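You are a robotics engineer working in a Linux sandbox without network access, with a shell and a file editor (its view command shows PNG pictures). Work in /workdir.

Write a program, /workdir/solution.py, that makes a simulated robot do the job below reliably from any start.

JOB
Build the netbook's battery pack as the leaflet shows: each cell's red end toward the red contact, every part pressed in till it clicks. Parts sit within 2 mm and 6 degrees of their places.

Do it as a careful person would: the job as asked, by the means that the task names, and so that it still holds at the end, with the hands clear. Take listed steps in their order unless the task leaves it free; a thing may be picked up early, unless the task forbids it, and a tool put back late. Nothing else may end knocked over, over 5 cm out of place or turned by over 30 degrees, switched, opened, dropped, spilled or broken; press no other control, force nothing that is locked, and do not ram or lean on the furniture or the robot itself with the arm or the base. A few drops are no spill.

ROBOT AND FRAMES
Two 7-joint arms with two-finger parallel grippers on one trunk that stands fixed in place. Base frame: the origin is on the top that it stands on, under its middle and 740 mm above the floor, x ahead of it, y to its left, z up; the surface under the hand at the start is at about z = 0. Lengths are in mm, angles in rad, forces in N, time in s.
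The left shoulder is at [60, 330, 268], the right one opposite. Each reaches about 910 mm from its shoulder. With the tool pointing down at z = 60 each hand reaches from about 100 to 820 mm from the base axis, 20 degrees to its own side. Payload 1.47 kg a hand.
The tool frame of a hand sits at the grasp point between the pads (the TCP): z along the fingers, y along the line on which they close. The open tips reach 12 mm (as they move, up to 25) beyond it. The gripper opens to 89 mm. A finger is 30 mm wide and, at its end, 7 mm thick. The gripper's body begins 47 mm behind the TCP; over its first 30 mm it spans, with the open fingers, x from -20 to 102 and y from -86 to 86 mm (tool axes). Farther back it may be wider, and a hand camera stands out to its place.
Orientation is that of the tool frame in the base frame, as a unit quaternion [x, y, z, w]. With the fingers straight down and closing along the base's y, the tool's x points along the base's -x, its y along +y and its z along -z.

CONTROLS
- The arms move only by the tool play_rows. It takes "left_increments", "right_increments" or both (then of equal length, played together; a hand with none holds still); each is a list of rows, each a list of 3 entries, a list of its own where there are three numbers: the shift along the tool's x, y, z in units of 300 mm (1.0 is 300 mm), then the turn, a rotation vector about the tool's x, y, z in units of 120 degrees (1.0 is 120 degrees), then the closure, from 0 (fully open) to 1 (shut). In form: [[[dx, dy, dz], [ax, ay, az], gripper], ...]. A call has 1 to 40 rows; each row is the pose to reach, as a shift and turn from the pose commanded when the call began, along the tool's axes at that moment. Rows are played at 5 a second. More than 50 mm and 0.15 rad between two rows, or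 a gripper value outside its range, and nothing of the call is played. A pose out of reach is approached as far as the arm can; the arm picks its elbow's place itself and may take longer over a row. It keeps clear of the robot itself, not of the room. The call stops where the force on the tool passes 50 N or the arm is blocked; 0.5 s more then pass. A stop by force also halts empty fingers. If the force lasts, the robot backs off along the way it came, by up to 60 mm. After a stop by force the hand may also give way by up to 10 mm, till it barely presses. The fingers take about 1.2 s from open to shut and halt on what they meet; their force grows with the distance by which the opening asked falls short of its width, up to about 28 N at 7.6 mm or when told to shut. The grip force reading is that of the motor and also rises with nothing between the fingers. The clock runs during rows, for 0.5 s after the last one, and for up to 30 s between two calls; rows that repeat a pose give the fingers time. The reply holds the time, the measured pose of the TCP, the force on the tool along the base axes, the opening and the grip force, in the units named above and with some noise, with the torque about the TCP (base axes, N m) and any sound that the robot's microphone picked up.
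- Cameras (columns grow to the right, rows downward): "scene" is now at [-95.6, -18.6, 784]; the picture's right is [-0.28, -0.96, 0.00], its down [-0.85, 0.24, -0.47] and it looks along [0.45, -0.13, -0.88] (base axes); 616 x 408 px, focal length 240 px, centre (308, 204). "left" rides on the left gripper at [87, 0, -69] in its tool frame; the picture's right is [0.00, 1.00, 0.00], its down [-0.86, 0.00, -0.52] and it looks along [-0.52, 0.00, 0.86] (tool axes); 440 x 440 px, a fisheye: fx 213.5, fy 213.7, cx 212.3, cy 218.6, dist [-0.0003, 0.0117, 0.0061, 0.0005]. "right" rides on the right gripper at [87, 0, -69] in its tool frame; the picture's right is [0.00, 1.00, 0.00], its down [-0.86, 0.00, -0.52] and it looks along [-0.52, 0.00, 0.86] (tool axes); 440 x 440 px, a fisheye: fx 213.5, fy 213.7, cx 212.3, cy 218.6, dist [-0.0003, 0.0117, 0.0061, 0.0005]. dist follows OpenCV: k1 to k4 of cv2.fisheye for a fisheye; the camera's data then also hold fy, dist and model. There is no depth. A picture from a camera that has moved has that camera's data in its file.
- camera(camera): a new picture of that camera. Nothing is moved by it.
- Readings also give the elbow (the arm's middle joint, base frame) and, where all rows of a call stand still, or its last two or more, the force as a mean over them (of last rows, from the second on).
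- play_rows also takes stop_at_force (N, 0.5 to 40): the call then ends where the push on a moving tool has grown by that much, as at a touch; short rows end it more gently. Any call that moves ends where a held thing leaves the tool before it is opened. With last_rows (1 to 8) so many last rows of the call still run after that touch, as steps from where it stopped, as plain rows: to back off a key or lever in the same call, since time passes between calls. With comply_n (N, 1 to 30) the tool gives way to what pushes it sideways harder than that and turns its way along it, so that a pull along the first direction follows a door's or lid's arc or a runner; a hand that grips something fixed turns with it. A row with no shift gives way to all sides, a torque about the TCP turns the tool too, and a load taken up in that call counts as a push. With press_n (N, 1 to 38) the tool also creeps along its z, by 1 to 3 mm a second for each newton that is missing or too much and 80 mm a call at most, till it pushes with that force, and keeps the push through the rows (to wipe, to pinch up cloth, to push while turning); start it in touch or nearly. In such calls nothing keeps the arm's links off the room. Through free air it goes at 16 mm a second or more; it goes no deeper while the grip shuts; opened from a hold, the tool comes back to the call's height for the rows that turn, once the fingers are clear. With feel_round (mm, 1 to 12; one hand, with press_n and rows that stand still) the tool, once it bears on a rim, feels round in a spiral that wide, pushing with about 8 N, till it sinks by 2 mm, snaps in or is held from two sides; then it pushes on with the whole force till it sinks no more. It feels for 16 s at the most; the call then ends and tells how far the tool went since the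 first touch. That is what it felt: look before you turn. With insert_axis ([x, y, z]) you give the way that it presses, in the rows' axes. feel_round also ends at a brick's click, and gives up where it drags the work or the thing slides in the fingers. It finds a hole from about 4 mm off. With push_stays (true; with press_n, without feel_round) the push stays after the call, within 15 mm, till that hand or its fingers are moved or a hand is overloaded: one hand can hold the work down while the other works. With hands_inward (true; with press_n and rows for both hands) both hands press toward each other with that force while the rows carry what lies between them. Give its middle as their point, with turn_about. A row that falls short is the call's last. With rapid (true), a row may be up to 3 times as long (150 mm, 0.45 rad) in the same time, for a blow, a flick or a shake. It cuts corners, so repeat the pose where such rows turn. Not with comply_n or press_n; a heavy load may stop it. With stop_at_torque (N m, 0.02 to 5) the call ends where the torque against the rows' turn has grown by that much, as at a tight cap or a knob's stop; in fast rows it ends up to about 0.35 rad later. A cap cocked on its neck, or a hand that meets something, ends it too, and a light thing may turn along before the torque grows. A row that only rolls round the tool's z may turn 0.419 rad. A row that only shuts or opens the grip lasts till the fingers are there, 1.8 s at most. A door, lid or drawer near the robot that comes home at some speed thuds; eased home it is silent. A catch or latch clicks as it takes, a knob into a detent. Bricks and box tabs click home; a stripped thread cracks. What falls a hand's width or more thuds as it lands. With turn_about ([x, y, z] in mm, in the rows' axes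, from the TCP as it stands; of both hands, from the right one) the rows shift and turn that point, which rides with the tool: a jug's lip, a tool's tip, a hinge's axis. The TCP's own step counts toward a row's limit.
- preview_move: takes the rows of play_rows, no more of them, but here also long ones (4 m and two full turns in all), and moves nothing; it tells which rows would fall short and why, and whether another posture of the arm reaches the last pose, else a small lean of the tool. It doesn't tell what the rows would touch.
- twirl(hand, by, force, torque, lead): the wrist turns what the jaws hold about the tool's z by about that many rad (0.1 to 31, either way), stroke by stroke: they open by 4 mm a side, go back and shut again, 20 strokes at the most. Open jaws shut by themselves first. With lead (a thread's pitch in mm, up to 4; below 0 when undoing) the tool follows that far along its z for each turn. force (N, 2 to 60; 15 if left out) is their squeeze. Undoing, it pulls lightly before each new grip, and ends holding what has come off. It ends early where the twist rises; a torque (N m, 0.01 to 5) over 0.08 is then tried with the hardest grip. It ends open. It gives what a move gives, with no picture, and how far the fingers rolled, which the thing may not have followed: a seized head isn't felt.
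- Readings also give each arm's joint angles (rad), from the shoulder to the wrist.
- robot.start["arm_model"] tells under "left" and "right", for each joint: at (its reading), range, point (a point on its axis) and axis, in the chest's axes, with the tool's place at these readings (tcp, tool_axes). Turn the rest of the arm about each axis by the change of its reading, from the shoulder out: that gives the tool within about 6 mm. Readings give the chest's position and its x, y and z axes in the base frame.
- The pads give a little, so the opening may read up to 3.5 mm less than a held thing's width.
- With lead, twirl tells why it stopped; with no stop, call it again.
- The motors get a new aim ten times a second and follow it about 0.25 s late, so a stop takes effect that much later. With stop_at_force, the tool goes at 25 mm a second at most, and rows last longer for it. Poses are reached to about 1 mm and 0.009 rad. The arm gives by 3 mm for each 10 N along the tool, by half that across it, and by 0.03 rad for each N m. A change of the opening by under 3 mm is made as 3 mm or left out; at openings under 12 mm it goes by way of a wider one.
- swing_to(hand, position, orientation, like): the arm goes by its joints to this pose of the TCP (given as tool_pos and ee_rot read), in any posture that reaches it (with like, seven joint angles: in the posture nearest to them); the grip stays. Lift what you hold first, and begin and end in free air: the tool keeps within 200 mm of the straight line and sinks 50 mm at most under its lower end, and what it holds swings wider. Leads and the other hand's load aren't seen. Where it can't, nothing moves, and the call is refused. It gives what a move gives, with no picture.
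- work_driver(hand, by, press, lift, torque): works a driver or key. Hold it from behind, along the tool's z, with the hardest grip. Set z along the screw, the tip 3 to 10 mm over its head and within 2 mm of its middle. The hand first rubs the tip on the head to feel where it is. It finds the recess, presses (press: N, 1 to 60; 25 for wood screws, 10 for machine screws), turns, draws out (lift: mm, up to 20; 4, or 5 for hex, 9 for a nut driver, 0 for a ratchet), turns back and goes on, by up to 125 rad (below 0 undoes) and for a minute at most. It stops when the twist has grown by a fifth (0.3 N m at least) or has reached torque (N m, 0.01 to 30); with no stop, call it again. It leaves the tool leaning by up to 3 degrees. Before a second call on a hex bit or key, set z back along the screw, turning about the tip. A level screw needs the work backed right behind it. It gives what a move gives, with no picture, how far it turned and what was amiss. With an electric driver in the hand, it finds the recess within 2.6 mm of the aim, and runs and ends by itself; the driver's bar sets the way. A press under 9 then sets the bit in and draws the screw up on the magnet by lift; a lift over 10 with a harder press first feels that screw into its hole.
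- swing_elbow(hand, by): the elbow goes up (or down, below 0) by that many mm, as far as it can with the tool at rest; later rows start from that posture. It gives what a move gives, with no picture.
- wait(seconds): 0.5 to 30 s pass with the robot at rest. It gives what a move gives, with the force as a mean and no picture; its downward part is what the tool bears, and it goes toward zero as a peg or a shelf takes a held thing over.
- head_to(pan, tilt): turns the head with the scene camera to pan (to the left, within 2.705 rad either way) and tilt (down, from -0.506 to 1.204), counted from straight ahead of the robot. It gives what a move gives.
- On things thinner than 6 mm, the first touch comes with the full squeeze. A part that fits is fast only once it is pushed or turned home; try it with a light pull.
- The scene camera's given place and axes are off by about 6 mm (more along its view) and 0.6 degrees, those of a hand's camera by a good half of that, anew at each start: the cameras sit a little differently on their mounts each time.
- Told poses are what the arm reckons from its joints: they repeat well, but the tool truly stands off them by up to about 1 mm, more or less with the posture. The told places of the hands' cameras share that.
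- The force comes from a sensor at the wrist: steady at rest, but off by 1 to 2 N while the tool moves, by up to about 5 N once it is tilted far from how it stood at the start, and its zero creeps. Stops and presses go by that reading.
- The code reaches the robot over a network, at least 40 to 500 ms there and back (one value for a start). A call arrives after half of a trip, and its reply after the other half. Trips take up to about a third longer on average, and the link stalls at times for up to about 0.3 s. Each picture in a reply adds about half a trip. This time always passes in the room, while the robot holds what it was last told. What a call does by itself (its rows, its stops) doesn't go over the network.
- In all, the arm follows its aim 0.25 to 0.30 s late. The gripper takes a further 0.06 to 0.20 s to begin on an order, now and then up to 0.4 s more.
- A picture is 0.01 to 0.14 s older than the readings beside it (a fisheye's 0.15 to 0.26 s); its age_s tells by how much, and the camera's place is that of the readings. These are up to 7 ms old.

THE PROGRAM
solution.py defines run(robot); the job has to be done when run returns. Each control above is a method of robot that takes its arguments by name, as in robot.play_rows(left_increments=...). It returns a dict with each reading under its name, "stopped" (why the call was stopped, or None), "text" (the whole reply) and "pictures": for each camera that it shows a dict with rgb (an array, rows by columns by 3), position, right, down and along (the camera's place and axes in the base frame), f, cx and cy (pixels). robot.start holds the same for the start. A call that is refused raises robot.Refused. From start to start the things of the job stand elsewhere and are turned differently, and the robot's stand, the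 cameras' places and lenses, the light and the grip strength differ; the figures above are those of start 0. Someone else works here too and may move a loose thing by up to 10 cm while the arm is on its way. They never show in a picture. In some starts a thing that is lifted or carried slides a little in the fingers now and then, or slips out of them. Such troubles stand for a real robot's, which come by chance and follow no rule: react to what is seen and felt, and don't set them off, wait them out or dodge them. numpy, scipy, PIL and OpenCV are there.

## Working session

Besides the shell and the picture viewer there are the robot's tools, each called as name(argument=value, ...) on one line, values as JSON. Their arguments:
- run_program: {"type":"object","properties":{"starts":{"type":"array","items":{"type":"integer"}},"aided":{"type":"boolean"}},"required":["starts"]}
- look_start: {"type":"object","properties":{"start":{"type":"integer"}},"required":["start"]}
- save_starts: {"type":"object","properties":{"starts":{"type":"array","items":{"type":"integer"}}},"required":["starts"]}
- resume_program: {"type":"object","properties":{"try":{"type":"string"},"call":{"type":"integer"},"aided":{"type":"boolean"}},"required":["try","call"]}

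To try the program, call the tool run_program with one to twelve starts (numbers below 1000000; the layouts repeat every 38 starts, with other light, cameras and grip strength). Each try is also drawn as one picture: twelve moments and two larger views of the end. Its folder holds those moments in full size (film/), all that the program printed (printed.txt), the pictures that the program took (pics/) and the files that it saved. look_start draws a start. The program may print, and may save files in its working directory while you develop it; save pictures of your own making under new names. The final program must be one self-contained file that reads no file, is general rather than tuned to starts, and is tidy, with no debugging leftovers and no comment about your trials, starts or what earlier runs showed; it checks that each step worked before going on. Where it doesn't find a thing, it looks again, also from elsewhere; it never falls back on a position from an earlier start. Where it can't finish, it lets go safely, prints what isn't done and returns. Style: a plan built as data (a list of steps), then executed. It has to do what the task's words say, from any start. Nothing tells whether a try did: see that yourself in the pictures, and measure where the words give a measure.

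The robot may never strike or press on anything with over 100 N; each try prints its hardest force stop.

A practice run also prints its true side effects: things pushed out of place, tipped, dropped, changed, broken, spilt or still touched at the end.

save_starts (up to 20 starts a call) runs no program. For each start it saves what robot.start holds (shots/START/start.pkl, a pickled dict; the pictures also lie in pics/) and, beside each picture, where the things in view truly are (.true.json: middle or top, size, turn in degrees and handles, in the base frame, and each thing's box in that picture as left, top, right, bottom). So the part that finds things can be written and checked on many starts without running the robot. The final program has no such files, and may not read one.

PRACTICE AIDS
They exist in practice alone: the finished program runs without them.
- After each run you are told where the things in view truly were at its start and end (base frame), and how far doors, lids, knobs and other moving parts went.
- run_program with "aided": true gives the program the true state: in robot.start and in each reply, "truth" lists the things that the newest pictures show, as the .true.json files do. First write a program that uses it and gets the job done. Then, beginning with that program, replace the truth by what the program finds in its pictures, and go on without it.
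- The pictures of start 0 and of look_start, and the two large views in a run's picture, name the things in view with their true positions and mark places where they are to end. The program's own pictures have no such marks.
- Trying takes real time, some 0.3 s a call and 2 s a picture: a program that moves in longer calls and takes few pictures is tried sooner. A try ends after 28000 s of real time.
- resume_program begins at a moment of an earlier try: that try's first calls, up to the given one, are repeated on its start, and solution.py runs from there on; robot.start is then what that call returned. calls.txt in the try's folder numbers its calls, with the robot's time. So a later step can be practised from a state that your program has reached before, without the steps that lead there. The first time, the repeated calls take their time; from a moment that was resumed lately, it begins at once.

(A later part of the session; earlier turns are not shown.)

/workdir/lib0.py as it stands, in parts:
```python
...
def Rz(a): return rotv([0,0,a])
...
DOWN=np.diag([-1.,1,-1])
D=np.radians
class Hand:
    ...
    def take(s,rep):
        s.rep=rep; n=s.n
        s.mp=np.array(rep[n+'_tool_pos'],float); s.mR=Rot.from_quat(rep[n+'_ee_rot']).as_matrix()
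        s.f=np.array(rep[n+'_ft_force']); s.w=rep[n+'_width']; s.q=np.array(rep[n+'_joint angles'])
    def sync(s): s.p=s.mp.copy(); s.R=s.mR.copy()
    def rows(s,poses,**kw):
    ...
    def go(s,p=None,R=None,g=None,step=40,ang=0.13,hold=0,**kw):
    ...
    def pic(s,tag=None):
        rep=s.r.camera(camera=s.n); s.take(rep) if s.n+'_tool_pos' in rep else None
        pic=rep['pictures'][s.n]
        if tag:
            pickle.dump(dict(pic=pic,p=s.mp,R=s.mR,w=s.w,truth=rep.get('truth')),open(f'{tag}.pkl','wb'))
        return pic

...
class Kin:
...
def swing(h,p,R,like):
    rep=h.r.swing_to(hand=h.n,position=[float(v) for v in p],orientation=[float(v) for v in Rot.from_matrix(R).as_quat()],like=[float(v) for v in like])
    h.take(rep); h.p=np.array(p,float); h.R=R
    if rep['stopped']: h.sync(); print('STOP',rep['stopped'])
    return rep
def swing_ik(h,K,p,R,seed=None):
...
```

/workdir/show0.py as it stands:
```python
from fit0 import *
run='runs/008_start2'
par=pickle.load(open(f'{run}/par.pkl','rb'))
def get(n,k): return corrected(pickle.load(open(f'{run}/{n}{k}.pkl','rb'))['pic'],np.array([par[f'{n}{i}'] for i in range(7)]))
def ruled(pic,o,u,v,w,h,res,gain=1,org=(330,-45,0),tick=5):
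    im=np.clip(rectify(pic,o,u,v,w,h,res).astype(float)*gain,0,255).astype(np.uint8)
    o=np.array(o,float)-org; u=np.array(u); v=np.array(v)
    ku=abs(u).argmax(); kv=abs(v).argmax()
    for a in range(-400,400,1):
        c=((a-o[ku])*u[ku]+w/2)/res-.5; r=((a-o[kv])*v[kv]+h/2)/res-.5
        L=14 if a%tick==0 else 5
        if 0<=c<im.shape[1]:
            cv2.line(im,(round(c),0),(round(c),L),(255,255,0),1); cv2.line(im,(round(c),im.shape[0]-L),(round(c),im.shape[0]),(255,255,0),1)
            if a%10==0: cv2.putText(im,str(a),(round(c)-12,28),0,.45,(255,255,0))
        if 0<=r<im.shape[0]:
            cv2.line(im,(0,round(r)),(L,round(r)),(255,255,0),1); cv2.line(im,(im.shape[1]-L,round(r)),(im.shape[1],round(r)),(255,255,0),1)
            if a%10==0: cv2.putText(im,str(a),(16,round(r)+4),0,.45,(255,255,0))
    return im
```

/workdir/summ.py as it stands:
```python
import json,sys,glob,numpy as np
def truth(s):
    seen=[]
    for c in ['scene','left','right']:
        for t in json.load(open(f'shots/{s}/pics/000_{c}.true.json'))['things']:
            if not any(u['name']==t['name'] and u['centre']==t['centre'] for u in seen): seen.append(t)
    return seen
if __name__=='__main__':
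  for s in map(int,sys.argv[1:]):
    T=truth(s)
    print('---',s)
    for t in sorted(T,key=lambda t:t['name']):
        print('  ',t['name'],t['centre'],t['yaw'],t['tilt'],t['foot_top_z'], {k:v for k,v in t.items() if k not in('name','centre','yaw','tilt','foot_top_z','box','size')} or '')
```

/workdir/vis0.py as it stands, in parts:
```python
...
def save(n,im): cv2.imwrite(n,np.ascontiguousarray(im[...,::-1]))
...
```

View /workdir/pics/a.png

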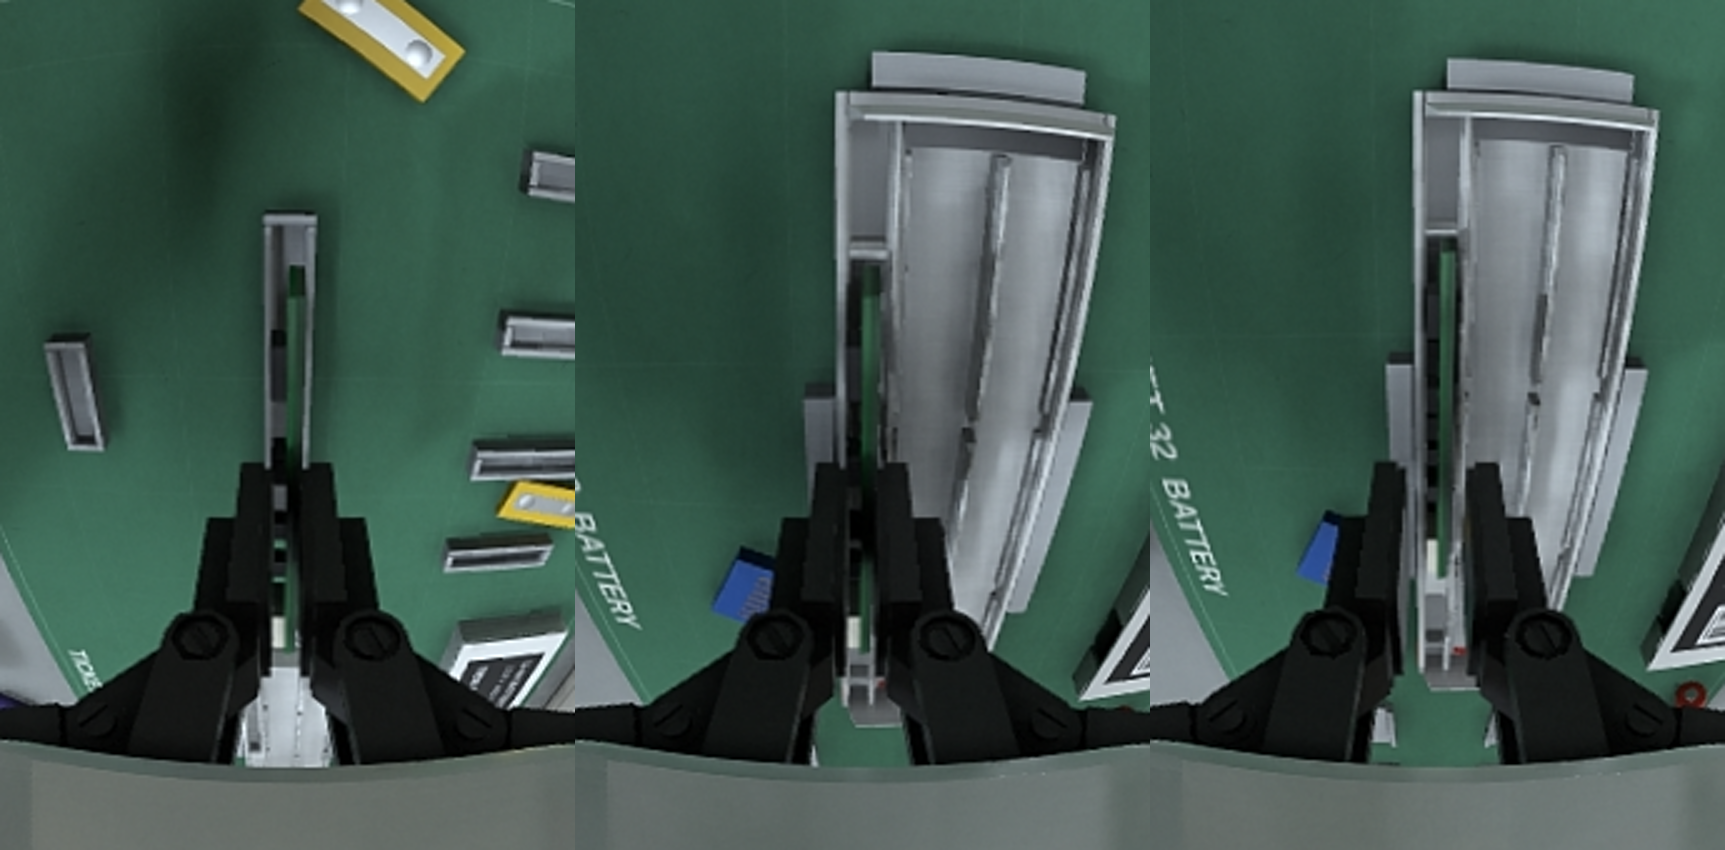

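```bash
cd /workdir; python3 summ.py 32
cat >> lib0.py <<'E'
np.set_printoptions(suppress=True,linewidth=200)
def tr(rep,name):
    return [(t['centre'],t['yaw'],t['tilt'],t['foot_top_z']) for t in rep.get('truth',[]) if t['name']==name]
def extra(rep):
    return [l for l in rep['text'].split('\n') if not l.startswith(('left_','right_','chest','head','time_s','left joints','right joints'))]
def tip(w): return -29.6+np.sqrt(55**2-(w/2-9)**2)
def creep(h,n,fmax=30,d=(0,0,-1)):
    for i in range(n):
        rep=h.go(h.p+d,hold=1); print(h.p[2].round(1),h.mp,h.f,rep[h.n+'_wrist_torque'],h.w,extra(rep))
        if h.f[2]>fmax or 'heard' in rep['text']: break
E
cat > solution.py <<'E'
import sys,time; sys.path.insert(0,'/workdir')
from lib0 import *
def run(robot):
    H={n:Hand(robot,n) for n in('left','right')}; K={n:Kin(robot.start,n) for n in H}
    L=H['left']; sx,sy=330,-45
    T=lambda n:print(n,tr(robot.camera(camera='left'),n))
    swing_ik(H['right'],K['right'],[380,-380,250],Rz(D(60))@DOWN)
    swing_ik(L,K['left'],[415,125,100],DOWN)
    L.go(g=.8); L.go([415,125,29+25],step=10); L.go(g=1); rep=L.go(hold=1); print(L.w,L.mp)
    L.go(L.p+[0,0,30],step=10); L.pic('held')
    L.go([sx+5.75,sy+107.0,84],step=20); L.go([sx+5.75,sy+107.0,66],step=10)
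    T('black contact')
    creep(L,14,4)
    T('black contact')
    L.go(L.p+[0,0,L.mp[2]-L.p[2]+.7]); L.go(g=.88); L.go(L.p+[0,0,20],step=10); T('black contact'); L.pic('dropped')
    L.go(g=1); L.go([sx+5.75,sy+109.3-7,61],step=10)
    creep(L,14,30)
    T('black contact'); L.go(L.p+[0,0,30],step=10); L.pic('pushed')
E
```

```text
--- 32
   battery leaflet [605.0, -45.0, 133.0] -90.0 0 [0.0, 265.0] 
   battery lid [420.0, -41.0, 19.0] -82.0 0 [12.0, 27.0] 
   battery shell [330.0, -45.0, 23.0] -90.0 0 [12.0, 34.0] 
   black contact [415.0, 125.0, 25.0] -90.0 0 [15.0, 34.0] 
   blade connector [264.0, 252.0, 15.0] -174.0 90 [12.0, 19.0] 
   green work board [340.0, -45.0, 10.0] -90.0 0 [0.0, 20.0] 
   link contact [342.0, 97.0, 15.0] -116.0 90 [12.0, 17.0] 
   link contact [423.0, 331.0, 15.0] 65.0 90 [12.0, 17.0] 
   lithium cell [424.0, -240.0, 26.0] -90.0 4 [16.0, 36.0] 
   lithium cell [472.0, -376.0, 21.0] 27.0 11 [10.0, 32.0] 
   lithium cell [380.0, -182.0, 21.0] 179.0 6 [11.0, 31.0] 
   lithium cell [313.0, -387.0, 21.0] 50.0 166 [10.0, 32.0] 
   lithium cell [244.0, -138.0, 21.0] 37.0 2 [12.0, 31.0] 
   lithium cell [216.0, -386.0, 21.0] -98.0 2 [12.0, 31.0] 
   protection board [435.0, 207.0, 15.0] -169.0 90 [12.0, 19.0] 
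   red contact [487.0, 273.0, 15.0] -12.0 90 [12.0, 17.0] 
```

run_program(starts=[32], aided=true)

```text
start 32: the program ran to its end; ended at 48 s after 46 calls; force stops 0; side effects: none; picture: runs/010_start32/film.png
truly, at the start (base frame, mm): black contact middle [415.0, 125.0, 25.0], turned -90.0 degrees; link contact middle [342.0, 97.0, 15.0], turned -116.0 degrees; link contact middle [423.0, 331.0, 15.0], turned 65.0 degrees; red contact middle [487.0, 273.0, 15.0], turned -12.0 degrees; lithium cell middle [424.0, -240.0, 26.0], turned -90.0 degrees; lithium cell middle [472.0, -376.0, 21.0], turned 27.0 degrees; lithium cell middle [380.0, -182.0, 21.0], turned 179.0 degrees; lithium cell middle [313.0, -387.0, 21.0], turned 50.0 degrees; lithium cell middle [244.0, -138.0, 21.0], turned 37.0 degrees; lithium cell middle [216.0, -386.0, 21.0], turned -98.0 degrees; protection board middle [435.0, 207.0, 15.0], turned -169.0 degrees; blade connector middle [264.0, 252.0, 15.0], turned -174.0 degrees; battery lid middle [420.0, -41.0, 19.0], turned -82.0 degrees; battery shell middle [330.0, -45.0, 23.0], turned -90.0 degrees; battery leaflet middle [605.0, -45.0, 133.0], turned -90.0 degrees; green work board middle [340.0, -45.0, 10.0], turned -90.0 degrees
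truly, at the end (base frame, mm): black contact middle [337.0, 62.0, 24.0], turned -90.0 degrees; link contact middle [342.0, 97.0, 15.0], turned -116.0 degrees; link contact middle [423.0, 331.0, 15.0], turned 65.0 degrees; red contact middle [487.0, 273.0, 15.0], turned -12.0 degrees; lithium cell middle [424.0, -240.0, 26.0], turned -90.0 degrees; lithium cell middle [472.0, -376.0, 21.0], turned 27.0 degrees; lithium cell middle [380.0, -182.0, 21.0], turned 179.0 degrees; lithium cell middle [313.0, -387.0, 21.0], turned 50.0 degrees; lithium cell middle [244.0, -138.0, 21.0], turned 37.0 degrees; lithium cell middle [216.0, -386.0, 21.0], turned -98.0 degrees; protection board middle [435.0, 207.0, 15.0], turned -169.0 degrees; blade connector middle [264.0, 252.0, 15.0], turned -174.0 degrees; battery lid middle [420.0, -41.0, 19.0], turned -82.0 degrees; battery shell middle [330.0, -45.0, 23.0], turned -90.0 degrees; green work board middle [340.0, -45.0, 10.0], turned -90.0 degrees; battery leaflet middle [605.0, -45.0, 133.0], turned -90.0 degrees
right swing [-0.16 -0.52 -0.    2.46  0.    1.2   1.94] [-0.16 -0.52  0.01  2.46  0.    1.2   1.94] [ 380.3 -380.   250. ] 5.7
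left swing [ 0.52  0.01  0.    2.44  0.    0.69 -2.62] [ 0.6   0.01 -0.08  2.44  0.    0.69 -2.62] [414.8 125.5  99.4] 7.5
5.3 [414.3 124.9  53.7]
black contact [([337.0, 61.0, 37.0], -90.0, 1, [27.0, 46.0])]
65.0 [336.   61.5  64.9] [ 0.3  0.  -0.1] [0.0, 0.04, -0.02] 5.3 []
64.0 [336.   61.5  63.8] [0.  0.2 0.2] [-0.03, 0.0, -0.01] 5.3 []
63.0 [335.7  61.7  62.7] [0.2 0.3 0.1] [-0.04, 0.03, -0.01] 5.3 []
62.0 [336.1  61.7  61.8] [ 0.1  0.4 -0.1] [-0.06, 0.02, 0.0] 5.3 []
61.0 [335.9  61.4  60.7] [ 0.2  0.1 -0.3] [-0.02, 0.04, 0.0] 5.3 []
60.0 [336.   61.6  59.6] [ 0.1  0.2 -0.2] [-0.03, 0.02, 0.0] 5.3 []
59.0 [336.   61.4  59.3] [-0.6  0.4  1.6] [-0.06, 0.02, -0.01] 5.3 []
58.0 [335.5  61.7  58.2] [-0.4  0.2  0.5] [-0.03, 0.03, -0.01] 5.3 []
57.0 [335.6  61.6  58. ] [-0.7  0.9  2.5] [-0.02, 0.06, -0.02] 5.3 []
56.0 [335.7  61.6  57.9] [-1.5  1.5  5. ] [0.03, 0.06, -0.02] 5.3 []
black contact [([336.0, 62.0, 29.0], -90.0, 1, [19.0, 38.0])]
black contact [([336.0, 62.0, 25.0], -91.0, 0, [15.0, 34.0])]
60.0 [335.8  56.7  59.9] [0.  0.1 0.2] [-0.02, 0.01, 0.0] 0.0 []
59.0 [335.8  56.9  58.9] [ 0.4  0.  -0.1] [0.01, 0.06, 0.0] 0.0 []
58.0 [336.   56.8  58.5] [0.4 0.  1. ] [-0.01, 0.05, -0.01] 0.0 []
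57.0 [336.   56.6  58.4] [ 0.2 -0.1  2.3] [-0.01, 0.07, -0.01] 0.0 []
56.0 [336.4  56.8  58.2] [-0.3 -0.3  4.2] [0.0, 0.09, -0.01] 0.0 []
55.0 [336.3  55.9  58.1] [-0.4 -0.5  5.7] [-0.03, 0.0, 0.01] 0.0 []
54.0 [336.4  55.2  57.5] [-0.8 -0.7  7.1] [-0.03, 0.01, 0.03] 0.0 []
53.0 [336.5  55.3  57.4] [-0.9 -0.9  7.7] [-0.04, 0.03, 0.04] 0.0 []
52.0 [336.7  55.   57.1] [-1.5 -0.8  9.5] [-0.04, 0.04, 0.07] 0.0 []
51.0 [336.6  54.5  56.8] [-2.5 -0.9 11.7] [0.02, 0.08, 0.05] 0.0 []
50.0 [336.6  54.5  56.7] [-3.4 -0.7 14.8] [0.05, 0.13, 0.06] 0.0 []
49.0 [336.7  54.5  56.7] [-4.2  0.2 17.3] [0.07, 0.16, 0.06] 0.0 []
48.0 [336.7  54.5  56.7] [-4.3  0.2 17.3] [0.06, 0.15, 0.06] 0.0 []
47.0 [336.7  54.5  56.6] [-5.3  1.  19.7] [0.1, 0.15, 0.06] 0.0 []
black contact [([336.0, 62.0, 24.0], -90.0, 9, [14.0, 33.0])]
```

```bash
cd /workdir; cat runs/010_start32/calls.txt | sed -n 18,32p; python3 - <<'E'
from vis0 import *
ims=[]
for k in ('held','dropped','pushed'):
    d=pickle.load(open(f'runs/010_start32/{k}.pkl','rb')); print([t for t in d['truth'] if 'black' in t['name']])
    ims.append(cv2.resize(d['pic']['rgb'][150:340,140:290],None,fx=4,fy=4,interpolation=cv2.INTER_CUBIC))
save('pics/a.png',np.hstack(ims))
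E
```

```text
18 24.4 s play_rows
19 25.4 s play_rows
20 26.4 s play_rows
21 27.4 s play_rows
22 27.4 s camera
23 28.2 s play_rows
24 29.2 s play_rows
25 30.2 s play_rows
26 30.3 s camera
27 30.4 s camera
28 31.6 s play_rows
29 32.5 s play_rows
30 33.5 s play_rows
31 34.5 s play_rows
32 35.5 s play_rows
[{'name': 'black contact', 'centre': [415.0, 125.0, 55.0], 'size': [5.0, 41.0, 19.0], 'yaw': -90.0, 'tilt': 1, 'foot_top_z': [45.0, 65.0]}]
[{'name': 'black contact', 'centre': [336.0, 62.0, 25.0], 'size': [5.0, 41.0, 19.0], 'yaw': -91.0, 'tilt': 0, 'foot_top_z': [15.0, 34.0]}]
[{'name': 'black contact', 'centre': [337.0, 62.0, 24.0], 'size': [5.0, 41.0, 19.0], 'yaw': -90.0, 'tilt': 0, 'foot_top_z': [14.0, 33.0]}]
```

View /workdir/pics/a.png

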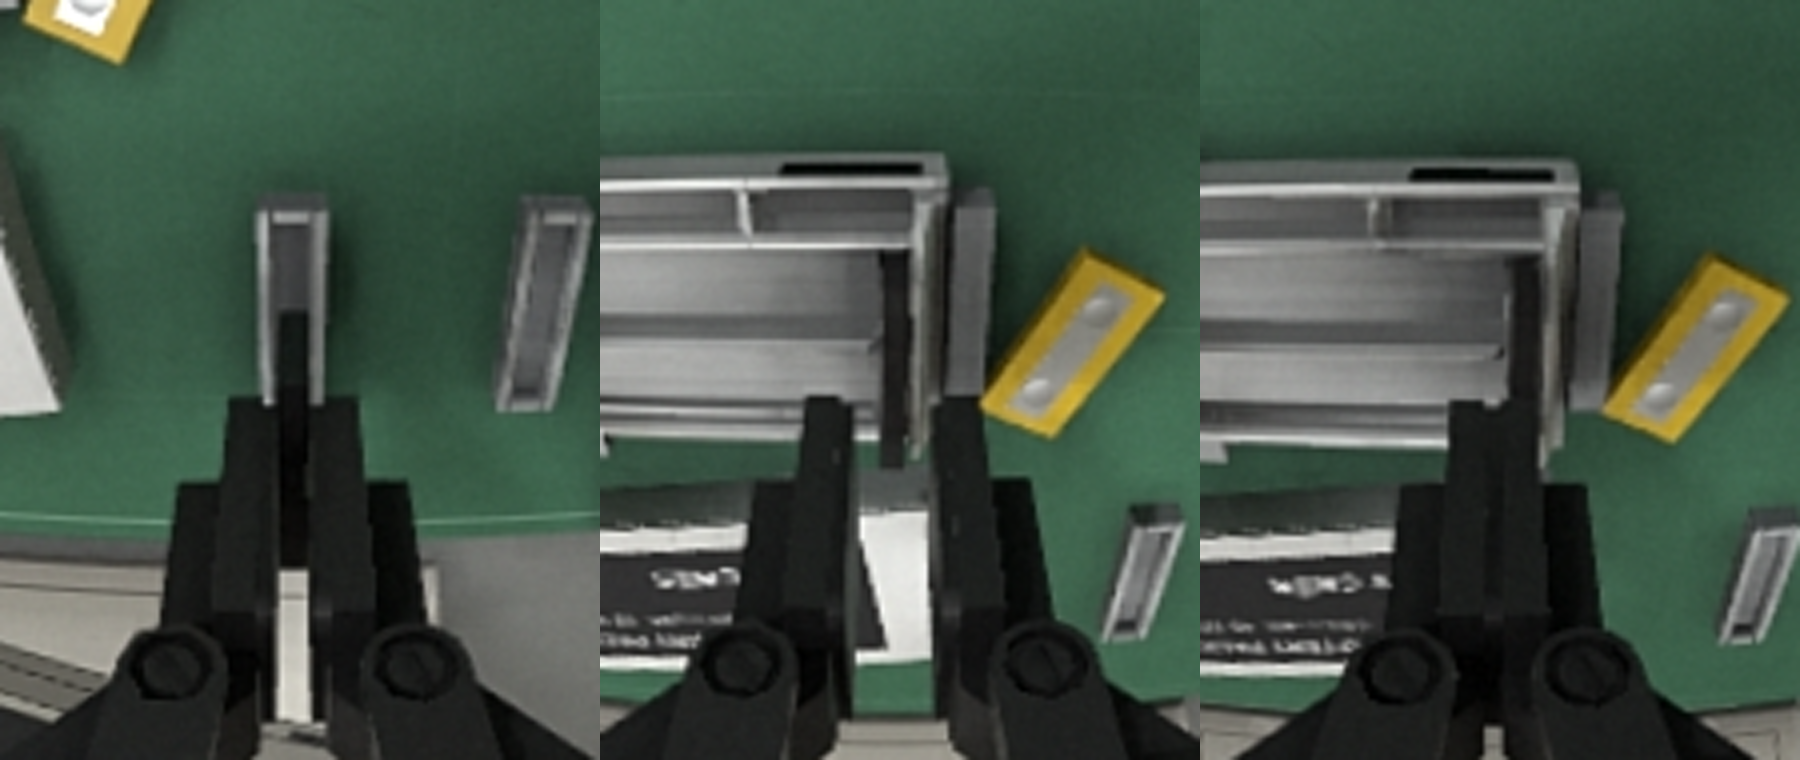

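```bash
cd /workdir; python3 - <<'E'
s=open('lib0.py').read()
s=s.replace("        s.rep=rep; n=s.n\n","        s.rep=rep; n=s.n\n        if 'heard' in rep['text']: print('   HEARD',[l for l in rep['text'].split('\\n') if 'heard' in l])\n")
open('lib0.py','w').write(s)
E
cat > solution.py <<'E'
import sys,time; sys.path.insert(0,'/workdir')
from lib0 import *
def run(robot):
    print(robot.start.keys())
    robot.start.update(robot.wait(seconds=.5))
    H={n:Hand(robot,n) for n in('left','right')}
    L=H['left']; sx,sy=330,-45
    T=lambda n:print(n,tr(robot.camera(camera='left'),n))
    L.go(L.p,DOWN,g=1); tg=np.array([sx+5.75,sy+110.5-6.8,61]); L.go(tg,step=10)
    for i in range(16):
        e=tg-L.mp; e[2]=0
        rep=L.go(L.p+e*.8+[0,0,-1],hold=1); print(L.p.round(1),L.mp,(Rot.from_matrix(L.mR@L.R.T).as_rotvec()*1000).round(0),L.f,L.q)
        if 'heard' in rep['text'] or L.f[2]>25: break
    T('black contact'); L.go(L.p+[0,0,30],step=10); L.pic('pushed')
    # a cell from its cradle into the back row
    L.go([350,250,200]); 
    Rr=H['right']; R=Rz(D(90))@DOWN
    q=np.array([.3,0,0,2.4,0,.7,1.9]); swing(Rr,[424,-240,100],R,q); print(Rr.q)
    Rr.go(g=.68); Rr.go([424,-240,26+25.4-2.5],step=10); Rr.go(g=1); Rr.go(hold=1); print(Rr.w)
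    Rr.go(Rr.p+[0,0,40],step=10); Rr.pic('cell')
    swing(Rr,[sx+15.9,sy+71.5,90],R,Rr.q); Rr.go([sx+15.9,sy+71.5,60],step=10)
    T=lambda n:print(n,[t for t in tr(robot.camera(camera='right'),n) if abs(t[0][1]-sy)<110])
    T('lithium cell')
    creep(Rr,16,8); T('lithium cell'); Rr.pic('cell2')
    Rr.go(Rr.p+[0,0,Rr.mp[2]-Rr.p[2]+.7]); Rr.go(g=.75); Rr.go(Rr.p+[0,0,20],step=10); T('lithium cell')
    Rr.go(g=1); Rr.go([sx+15.9,sy+71.5,60],step=10); creep(Rr,16,30); T('lithium cell'); Rr.go(Rr.p+[0,0,30],step=10);T('lithium cell'); Rr.pic('cell3')
E
```

```text
(no output)
```

resume_program(try="010_start32", call=27, aided=true)

```text
start 32: the program ran to its end; ended at 84 s after 57 calls; force stops 0; side effects: none; picture: runs/011_start32/film.png
truly, at the start (base frame, mm): black contact middle [415.0, 125.0, 25.0], turned -90.0 degrees; link contact middle [342.0, 97.0, 15.0], turned -116.0 degrees; link contact middle [423.0, 331.0, 15.0], turned 65.0 degrees; red contact middle [487.0, 273.0, 15.0], turned -12.0 degrees; lithium cell middle [424.0, -240.0, 26.0], turned -90.0 degrees; lithium cell middle [472.0, -376.0, 21.0], turned 27.0 degrees; lithium cell middle [380.0, -182.0, 21.0], turned 179.0 degrees; lithium cell middle [313.0, -387.0, 21.0], turned 50.0 degrees; lithium cell middle [244.0, -138.0, 21.0], turned 37.0 degrees; lithium cell middle [216.0, -386.0, 21.0], turned -98.0 degrees; protection board middle [435.0, 207.0, 15.0], turned -169.0 degrees; blade connector middle [264.0, 252.0, 15.0], turned -174.0 degrees; battery lid middle [420.0, -41.0, 19.0], turned -82.0 degrees; battery shell middle [330.0, -45.0, 23.0], turned -90.0 degrees; battery leaflet middle [605.0, -45.0, 133.0], turned -90.0 degrees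; green work board middle [340.0, -45.0, 10.0], turned -90.0 degrees
truly, at the end (base frame, mm): black contact middle [336.0, 62.0, 24.0], turned -91.0 degrees; link contact middle [342.0, 97.0, 15.0], turned -117.0 degrees; link contact middle [423.0, 331.0, 15.0], turned 65.0 degrees; red contact middle [487.0, 273.0, 15.0], turned -12.0 degrees; lithium cell middle [347.0, 26.0, 23.0], turned -90.0 degrees; lithium cell middle [472.0, -376.0, 21.0], turned 27.0 degrees; lithium cell middle [380.0, -182.0, 21.0], turned 179.0 degrees; lithium cell middle [313.0, -387.0, 21.0], turned 50.0 degrees; lithium cell middle [244.0, -138.0, 21.0], turned 37.0 degrees; lithium cell middle [216.0, -386.0, 21.0], turned -98.0 degrees; protection board middle [435.0, 207.0, 15.0], turned -169.0 degrees; blade connector middle [264.0, 252.0, 15.0], turned -174.0 degrees; battery lid middle [420.0, -41.0, 19.0], turned -82.0 degrees; battery shell middle [330.0, -45.0, 23.0], turned -90.0 degrees; green work board middle [340.0, -45.0, 10.0], turned -90.0 degrees; battery leaflet middle [605.0, -45.0, 133.0], turned -90.0 degrees
  0.541 -2.356]
[335.3  59.1  55. ] [335.9  57.6  58.2] [-2. -4.  2.] [-0.3  0.3  5.8] [ 0.705  0.052  0.073  2.546 -0.01   0.539 -2.353]
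[335.2  60.   54. ] [336.   58.3  58.1] [-2. -6. -0.] [-0.7 -0.1  8. ] [ 0.703  0.051  0.073  2.55  -0.01   0.536 -2.356]
   HEARD ['heard: snap']
[335.   60.3  53. ] [335.9  58.9  56.9] [-2. -4. -0.] [-1.5  0.8  9.2] [ 0.703  0.052  0.073  2.55  -0.009  0.534 -2.358]
black contact [([336.0, 62.0, 23.0], -91.0, 0, [14.0, 33.0])]
[ 0.171 -0.096  0.072  2.557  0.014  0.682  1.806]
18.0
lithium cell [([346.0, 26.0, 37.0], -90.0, 9, [27.0, 48.0]), ([244.0, -138.0, 21.0], 37.0, 2, [12.0, 31.0])]
59.0 [345.5  26.2  58.8] [ 0.   0.1 -0.4] [-0.02, 0.01, -0.01] 18.0 []
58.0 [345.4  26.1  57.6] [-0.4  0.1 -0.4] [-0.02, -0.05, 0.0] 18.0 []
57.0 [345.5  26.2  56.5] [-0.4  0.2 -0.5] [-0.02, -0.06, 0.0] 18.0 []
56.0 [345.6  26.2  56.6] [-0.4  0.3 -0.5] [-0.04, -0.06, -0.01] 18.0 []
55.0 [345.8  26.3  55. ] [-0.2  0.1 -0.2] [-0.01, -0.04, -0.01] 18.0 []
54.0 [345.6  26.3  54. ] [-0.1  0.2 -0.1] [-0.03, -0.01, -0.01] 18.0 []
53.0 [345.7  26.4  52.5] [-0.1  0.  -0.4] [0.0, -0.01, -0.01] 18.0 []
52.0 [345.7  26.5  52. ] [-0.3  0.  -0.2] [-0.01, -0.03, -0.01] 18.0 []
51.0 [345.9  26.6  51. ] [-0.2  0.1 -0.2] [-0.01, -0.03, 0.0] 18.0 []
50.0 [345.7  26.7  49.8] [ 0.1  0.3 -0.3] [-0.05, 0.02, -0.01] 18.0 []
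49.0 [345.7  26.8  48.8] [ 0.3  0.2 -0.4] [-0.02, 0.04, -0.01] 18.0 []
48.0 [345.8  26.9  48.5] [0.2 0.  1.9] [-0.05, 0.06, 0.0] 18.0 []
47.0 [345.8  26.9  48.5] [-0.1 -0.3  2.8] [-0.04, 0.07, -0.01] 18.0 []
46.0 [345.9  27.   48.4] [-0.7 -1.1  5.1] [-0.07, 0.09, -0.02] 18.0 []
45.0 [346.   27.   48.3] [-1.3 -1.9  7.4] [-0.09, 0.14, -0.01] 18.0 []
44.0 [346.1  26.8  48.4] [-1.9 -2.7  9.6] [-0.1, 0.18, -0.01] 18.0 []
lithium cell [([346.0, 26.0, 25.0], -90.0, 9, [15.0, 36.0]), ([244.0, -138.0, 21.0], 37.0, 2, [12.0, 31.0])]
lithium cell [([346.0, 26.0, 23.0], -90.0, 9, [13.0, 34.0]), ([244.0, -138.0, 21.0], 37.0, 2, [12.0, 31.0])]
59.0 [345.7  26.3  58.6] [0.2 0.  0.3] [-0.01, 0.02, -0.01] 0.0 []
58.0 [345.7  26.5  57.4] [0.  0.1 0.2] [-0.02, 0.0, 0.0] 0.0 []
57.0 [345.6  26.4  56.6] [0.  0.2 0.3] [-0.04, 0.02, 0.0] 0.0 []
   HEARD ['heard: snap']
56.0 [346.1  26.7  56.7] [0.5 0.3 2.8] [-0.03, -0.02, 0.0] 0.0 ['heard: snap']
lithium cell [([347.0, 26.0, 23.0], -90.0, 9, [13.0, 34.0]), ([244.0, -138.0, 21.0], 37.0, 2, [12.0, 31.0])]
lithium cell [([347.0, 26.0, 23.0], -90.0, 9, [13.0, 34.0]), ([244.0, -138.0, 21.0], 37.0, 2, [12.0, 31.0])]
```

```bash
cd /workdir
python3 - <<'E'
from show0 import *
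def tool_pic(n,k):
    d=pickle.load(open(f'{run}/{n}{k}.pkl','rb')); p=get(n,k); R=d['R']
    q=dict(p); q['position']=R.T@(p['position']-d['p'])
    for a in('right','down','along'): q[a]=R.T@p[a]
    r=d['pic']; print(n,k,d['w'],q['position'].round(2),(R.T@(r['position']-d['p'])).round(2),(R.T@r['along']).round(4),(R.T@r['right']).round(4))
    return q
g=lambda im:(255*(im/255)**.5).astype(np.uint8)
ims=[]
for k,w in((16,88.9),(18,40)):
    p=tool_pic('right',k); p['rgb']=g(p['rgb'])
    ims.append(ruled(p,[15,0,-10],[0,1,0],[0,0,-1],160,75,.09,org=(0,0,0)))
save('pics/a.png',np.vstack(ims))
for k in (0,3,5,12,19): tool_pic('right',k)
E
```

```text
right 16 88.7 [ 87.13   0.69 -64.75] [ 86.61  -0.8  -68.65] [-0.5161 -0.0009  0.8566] [-6.e-04  1.e+00  7.e-04]
right 18 40.1 [ 87.13   0.79 -64.75] [ 86.61  -0.7  -68.65] [-0.5161 -0.0009  0.8566] [-6.e-04  1.e+00  8.e-04]
right 0 88.7 [ 86.62   1.73 -64.8 ] [ 86.1    0.25 -68.7 ] [-0.5174 -0.0009  0.8558] [-8.e-04  1.e+00  5.e-04]
right 3 88.7 [ 86.32   1.74 -65.  ] [ 85.8    0.25 -68.9 ] [-0.5169 -0.0009  0.856 ] [-1.3e-03  1.0e+00  2.0e-04]
right 5 88.7 [ 87.41   2.34 -64.91] [ 86.9    0.85 -68.8 ] [-5.171e-01  1.000e-04  8.560e-01] [-0.0012  1.     -0.001 ]
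right 12 88.7 [ 87.9    1.31 -64.86] [ 87.38  -0.19 -68.75] [-0.517   0.0015  0.8559] [ 3.0e-04  1.0e+00 -1.6e-03]
right 19 18.1 [ 87.13   0.79 -64.75] [ 86.61  -0.7  -68.65] [-0.5161 -0.001   0.8566] [-6.e-04  1.e+00  8.e-04]
```

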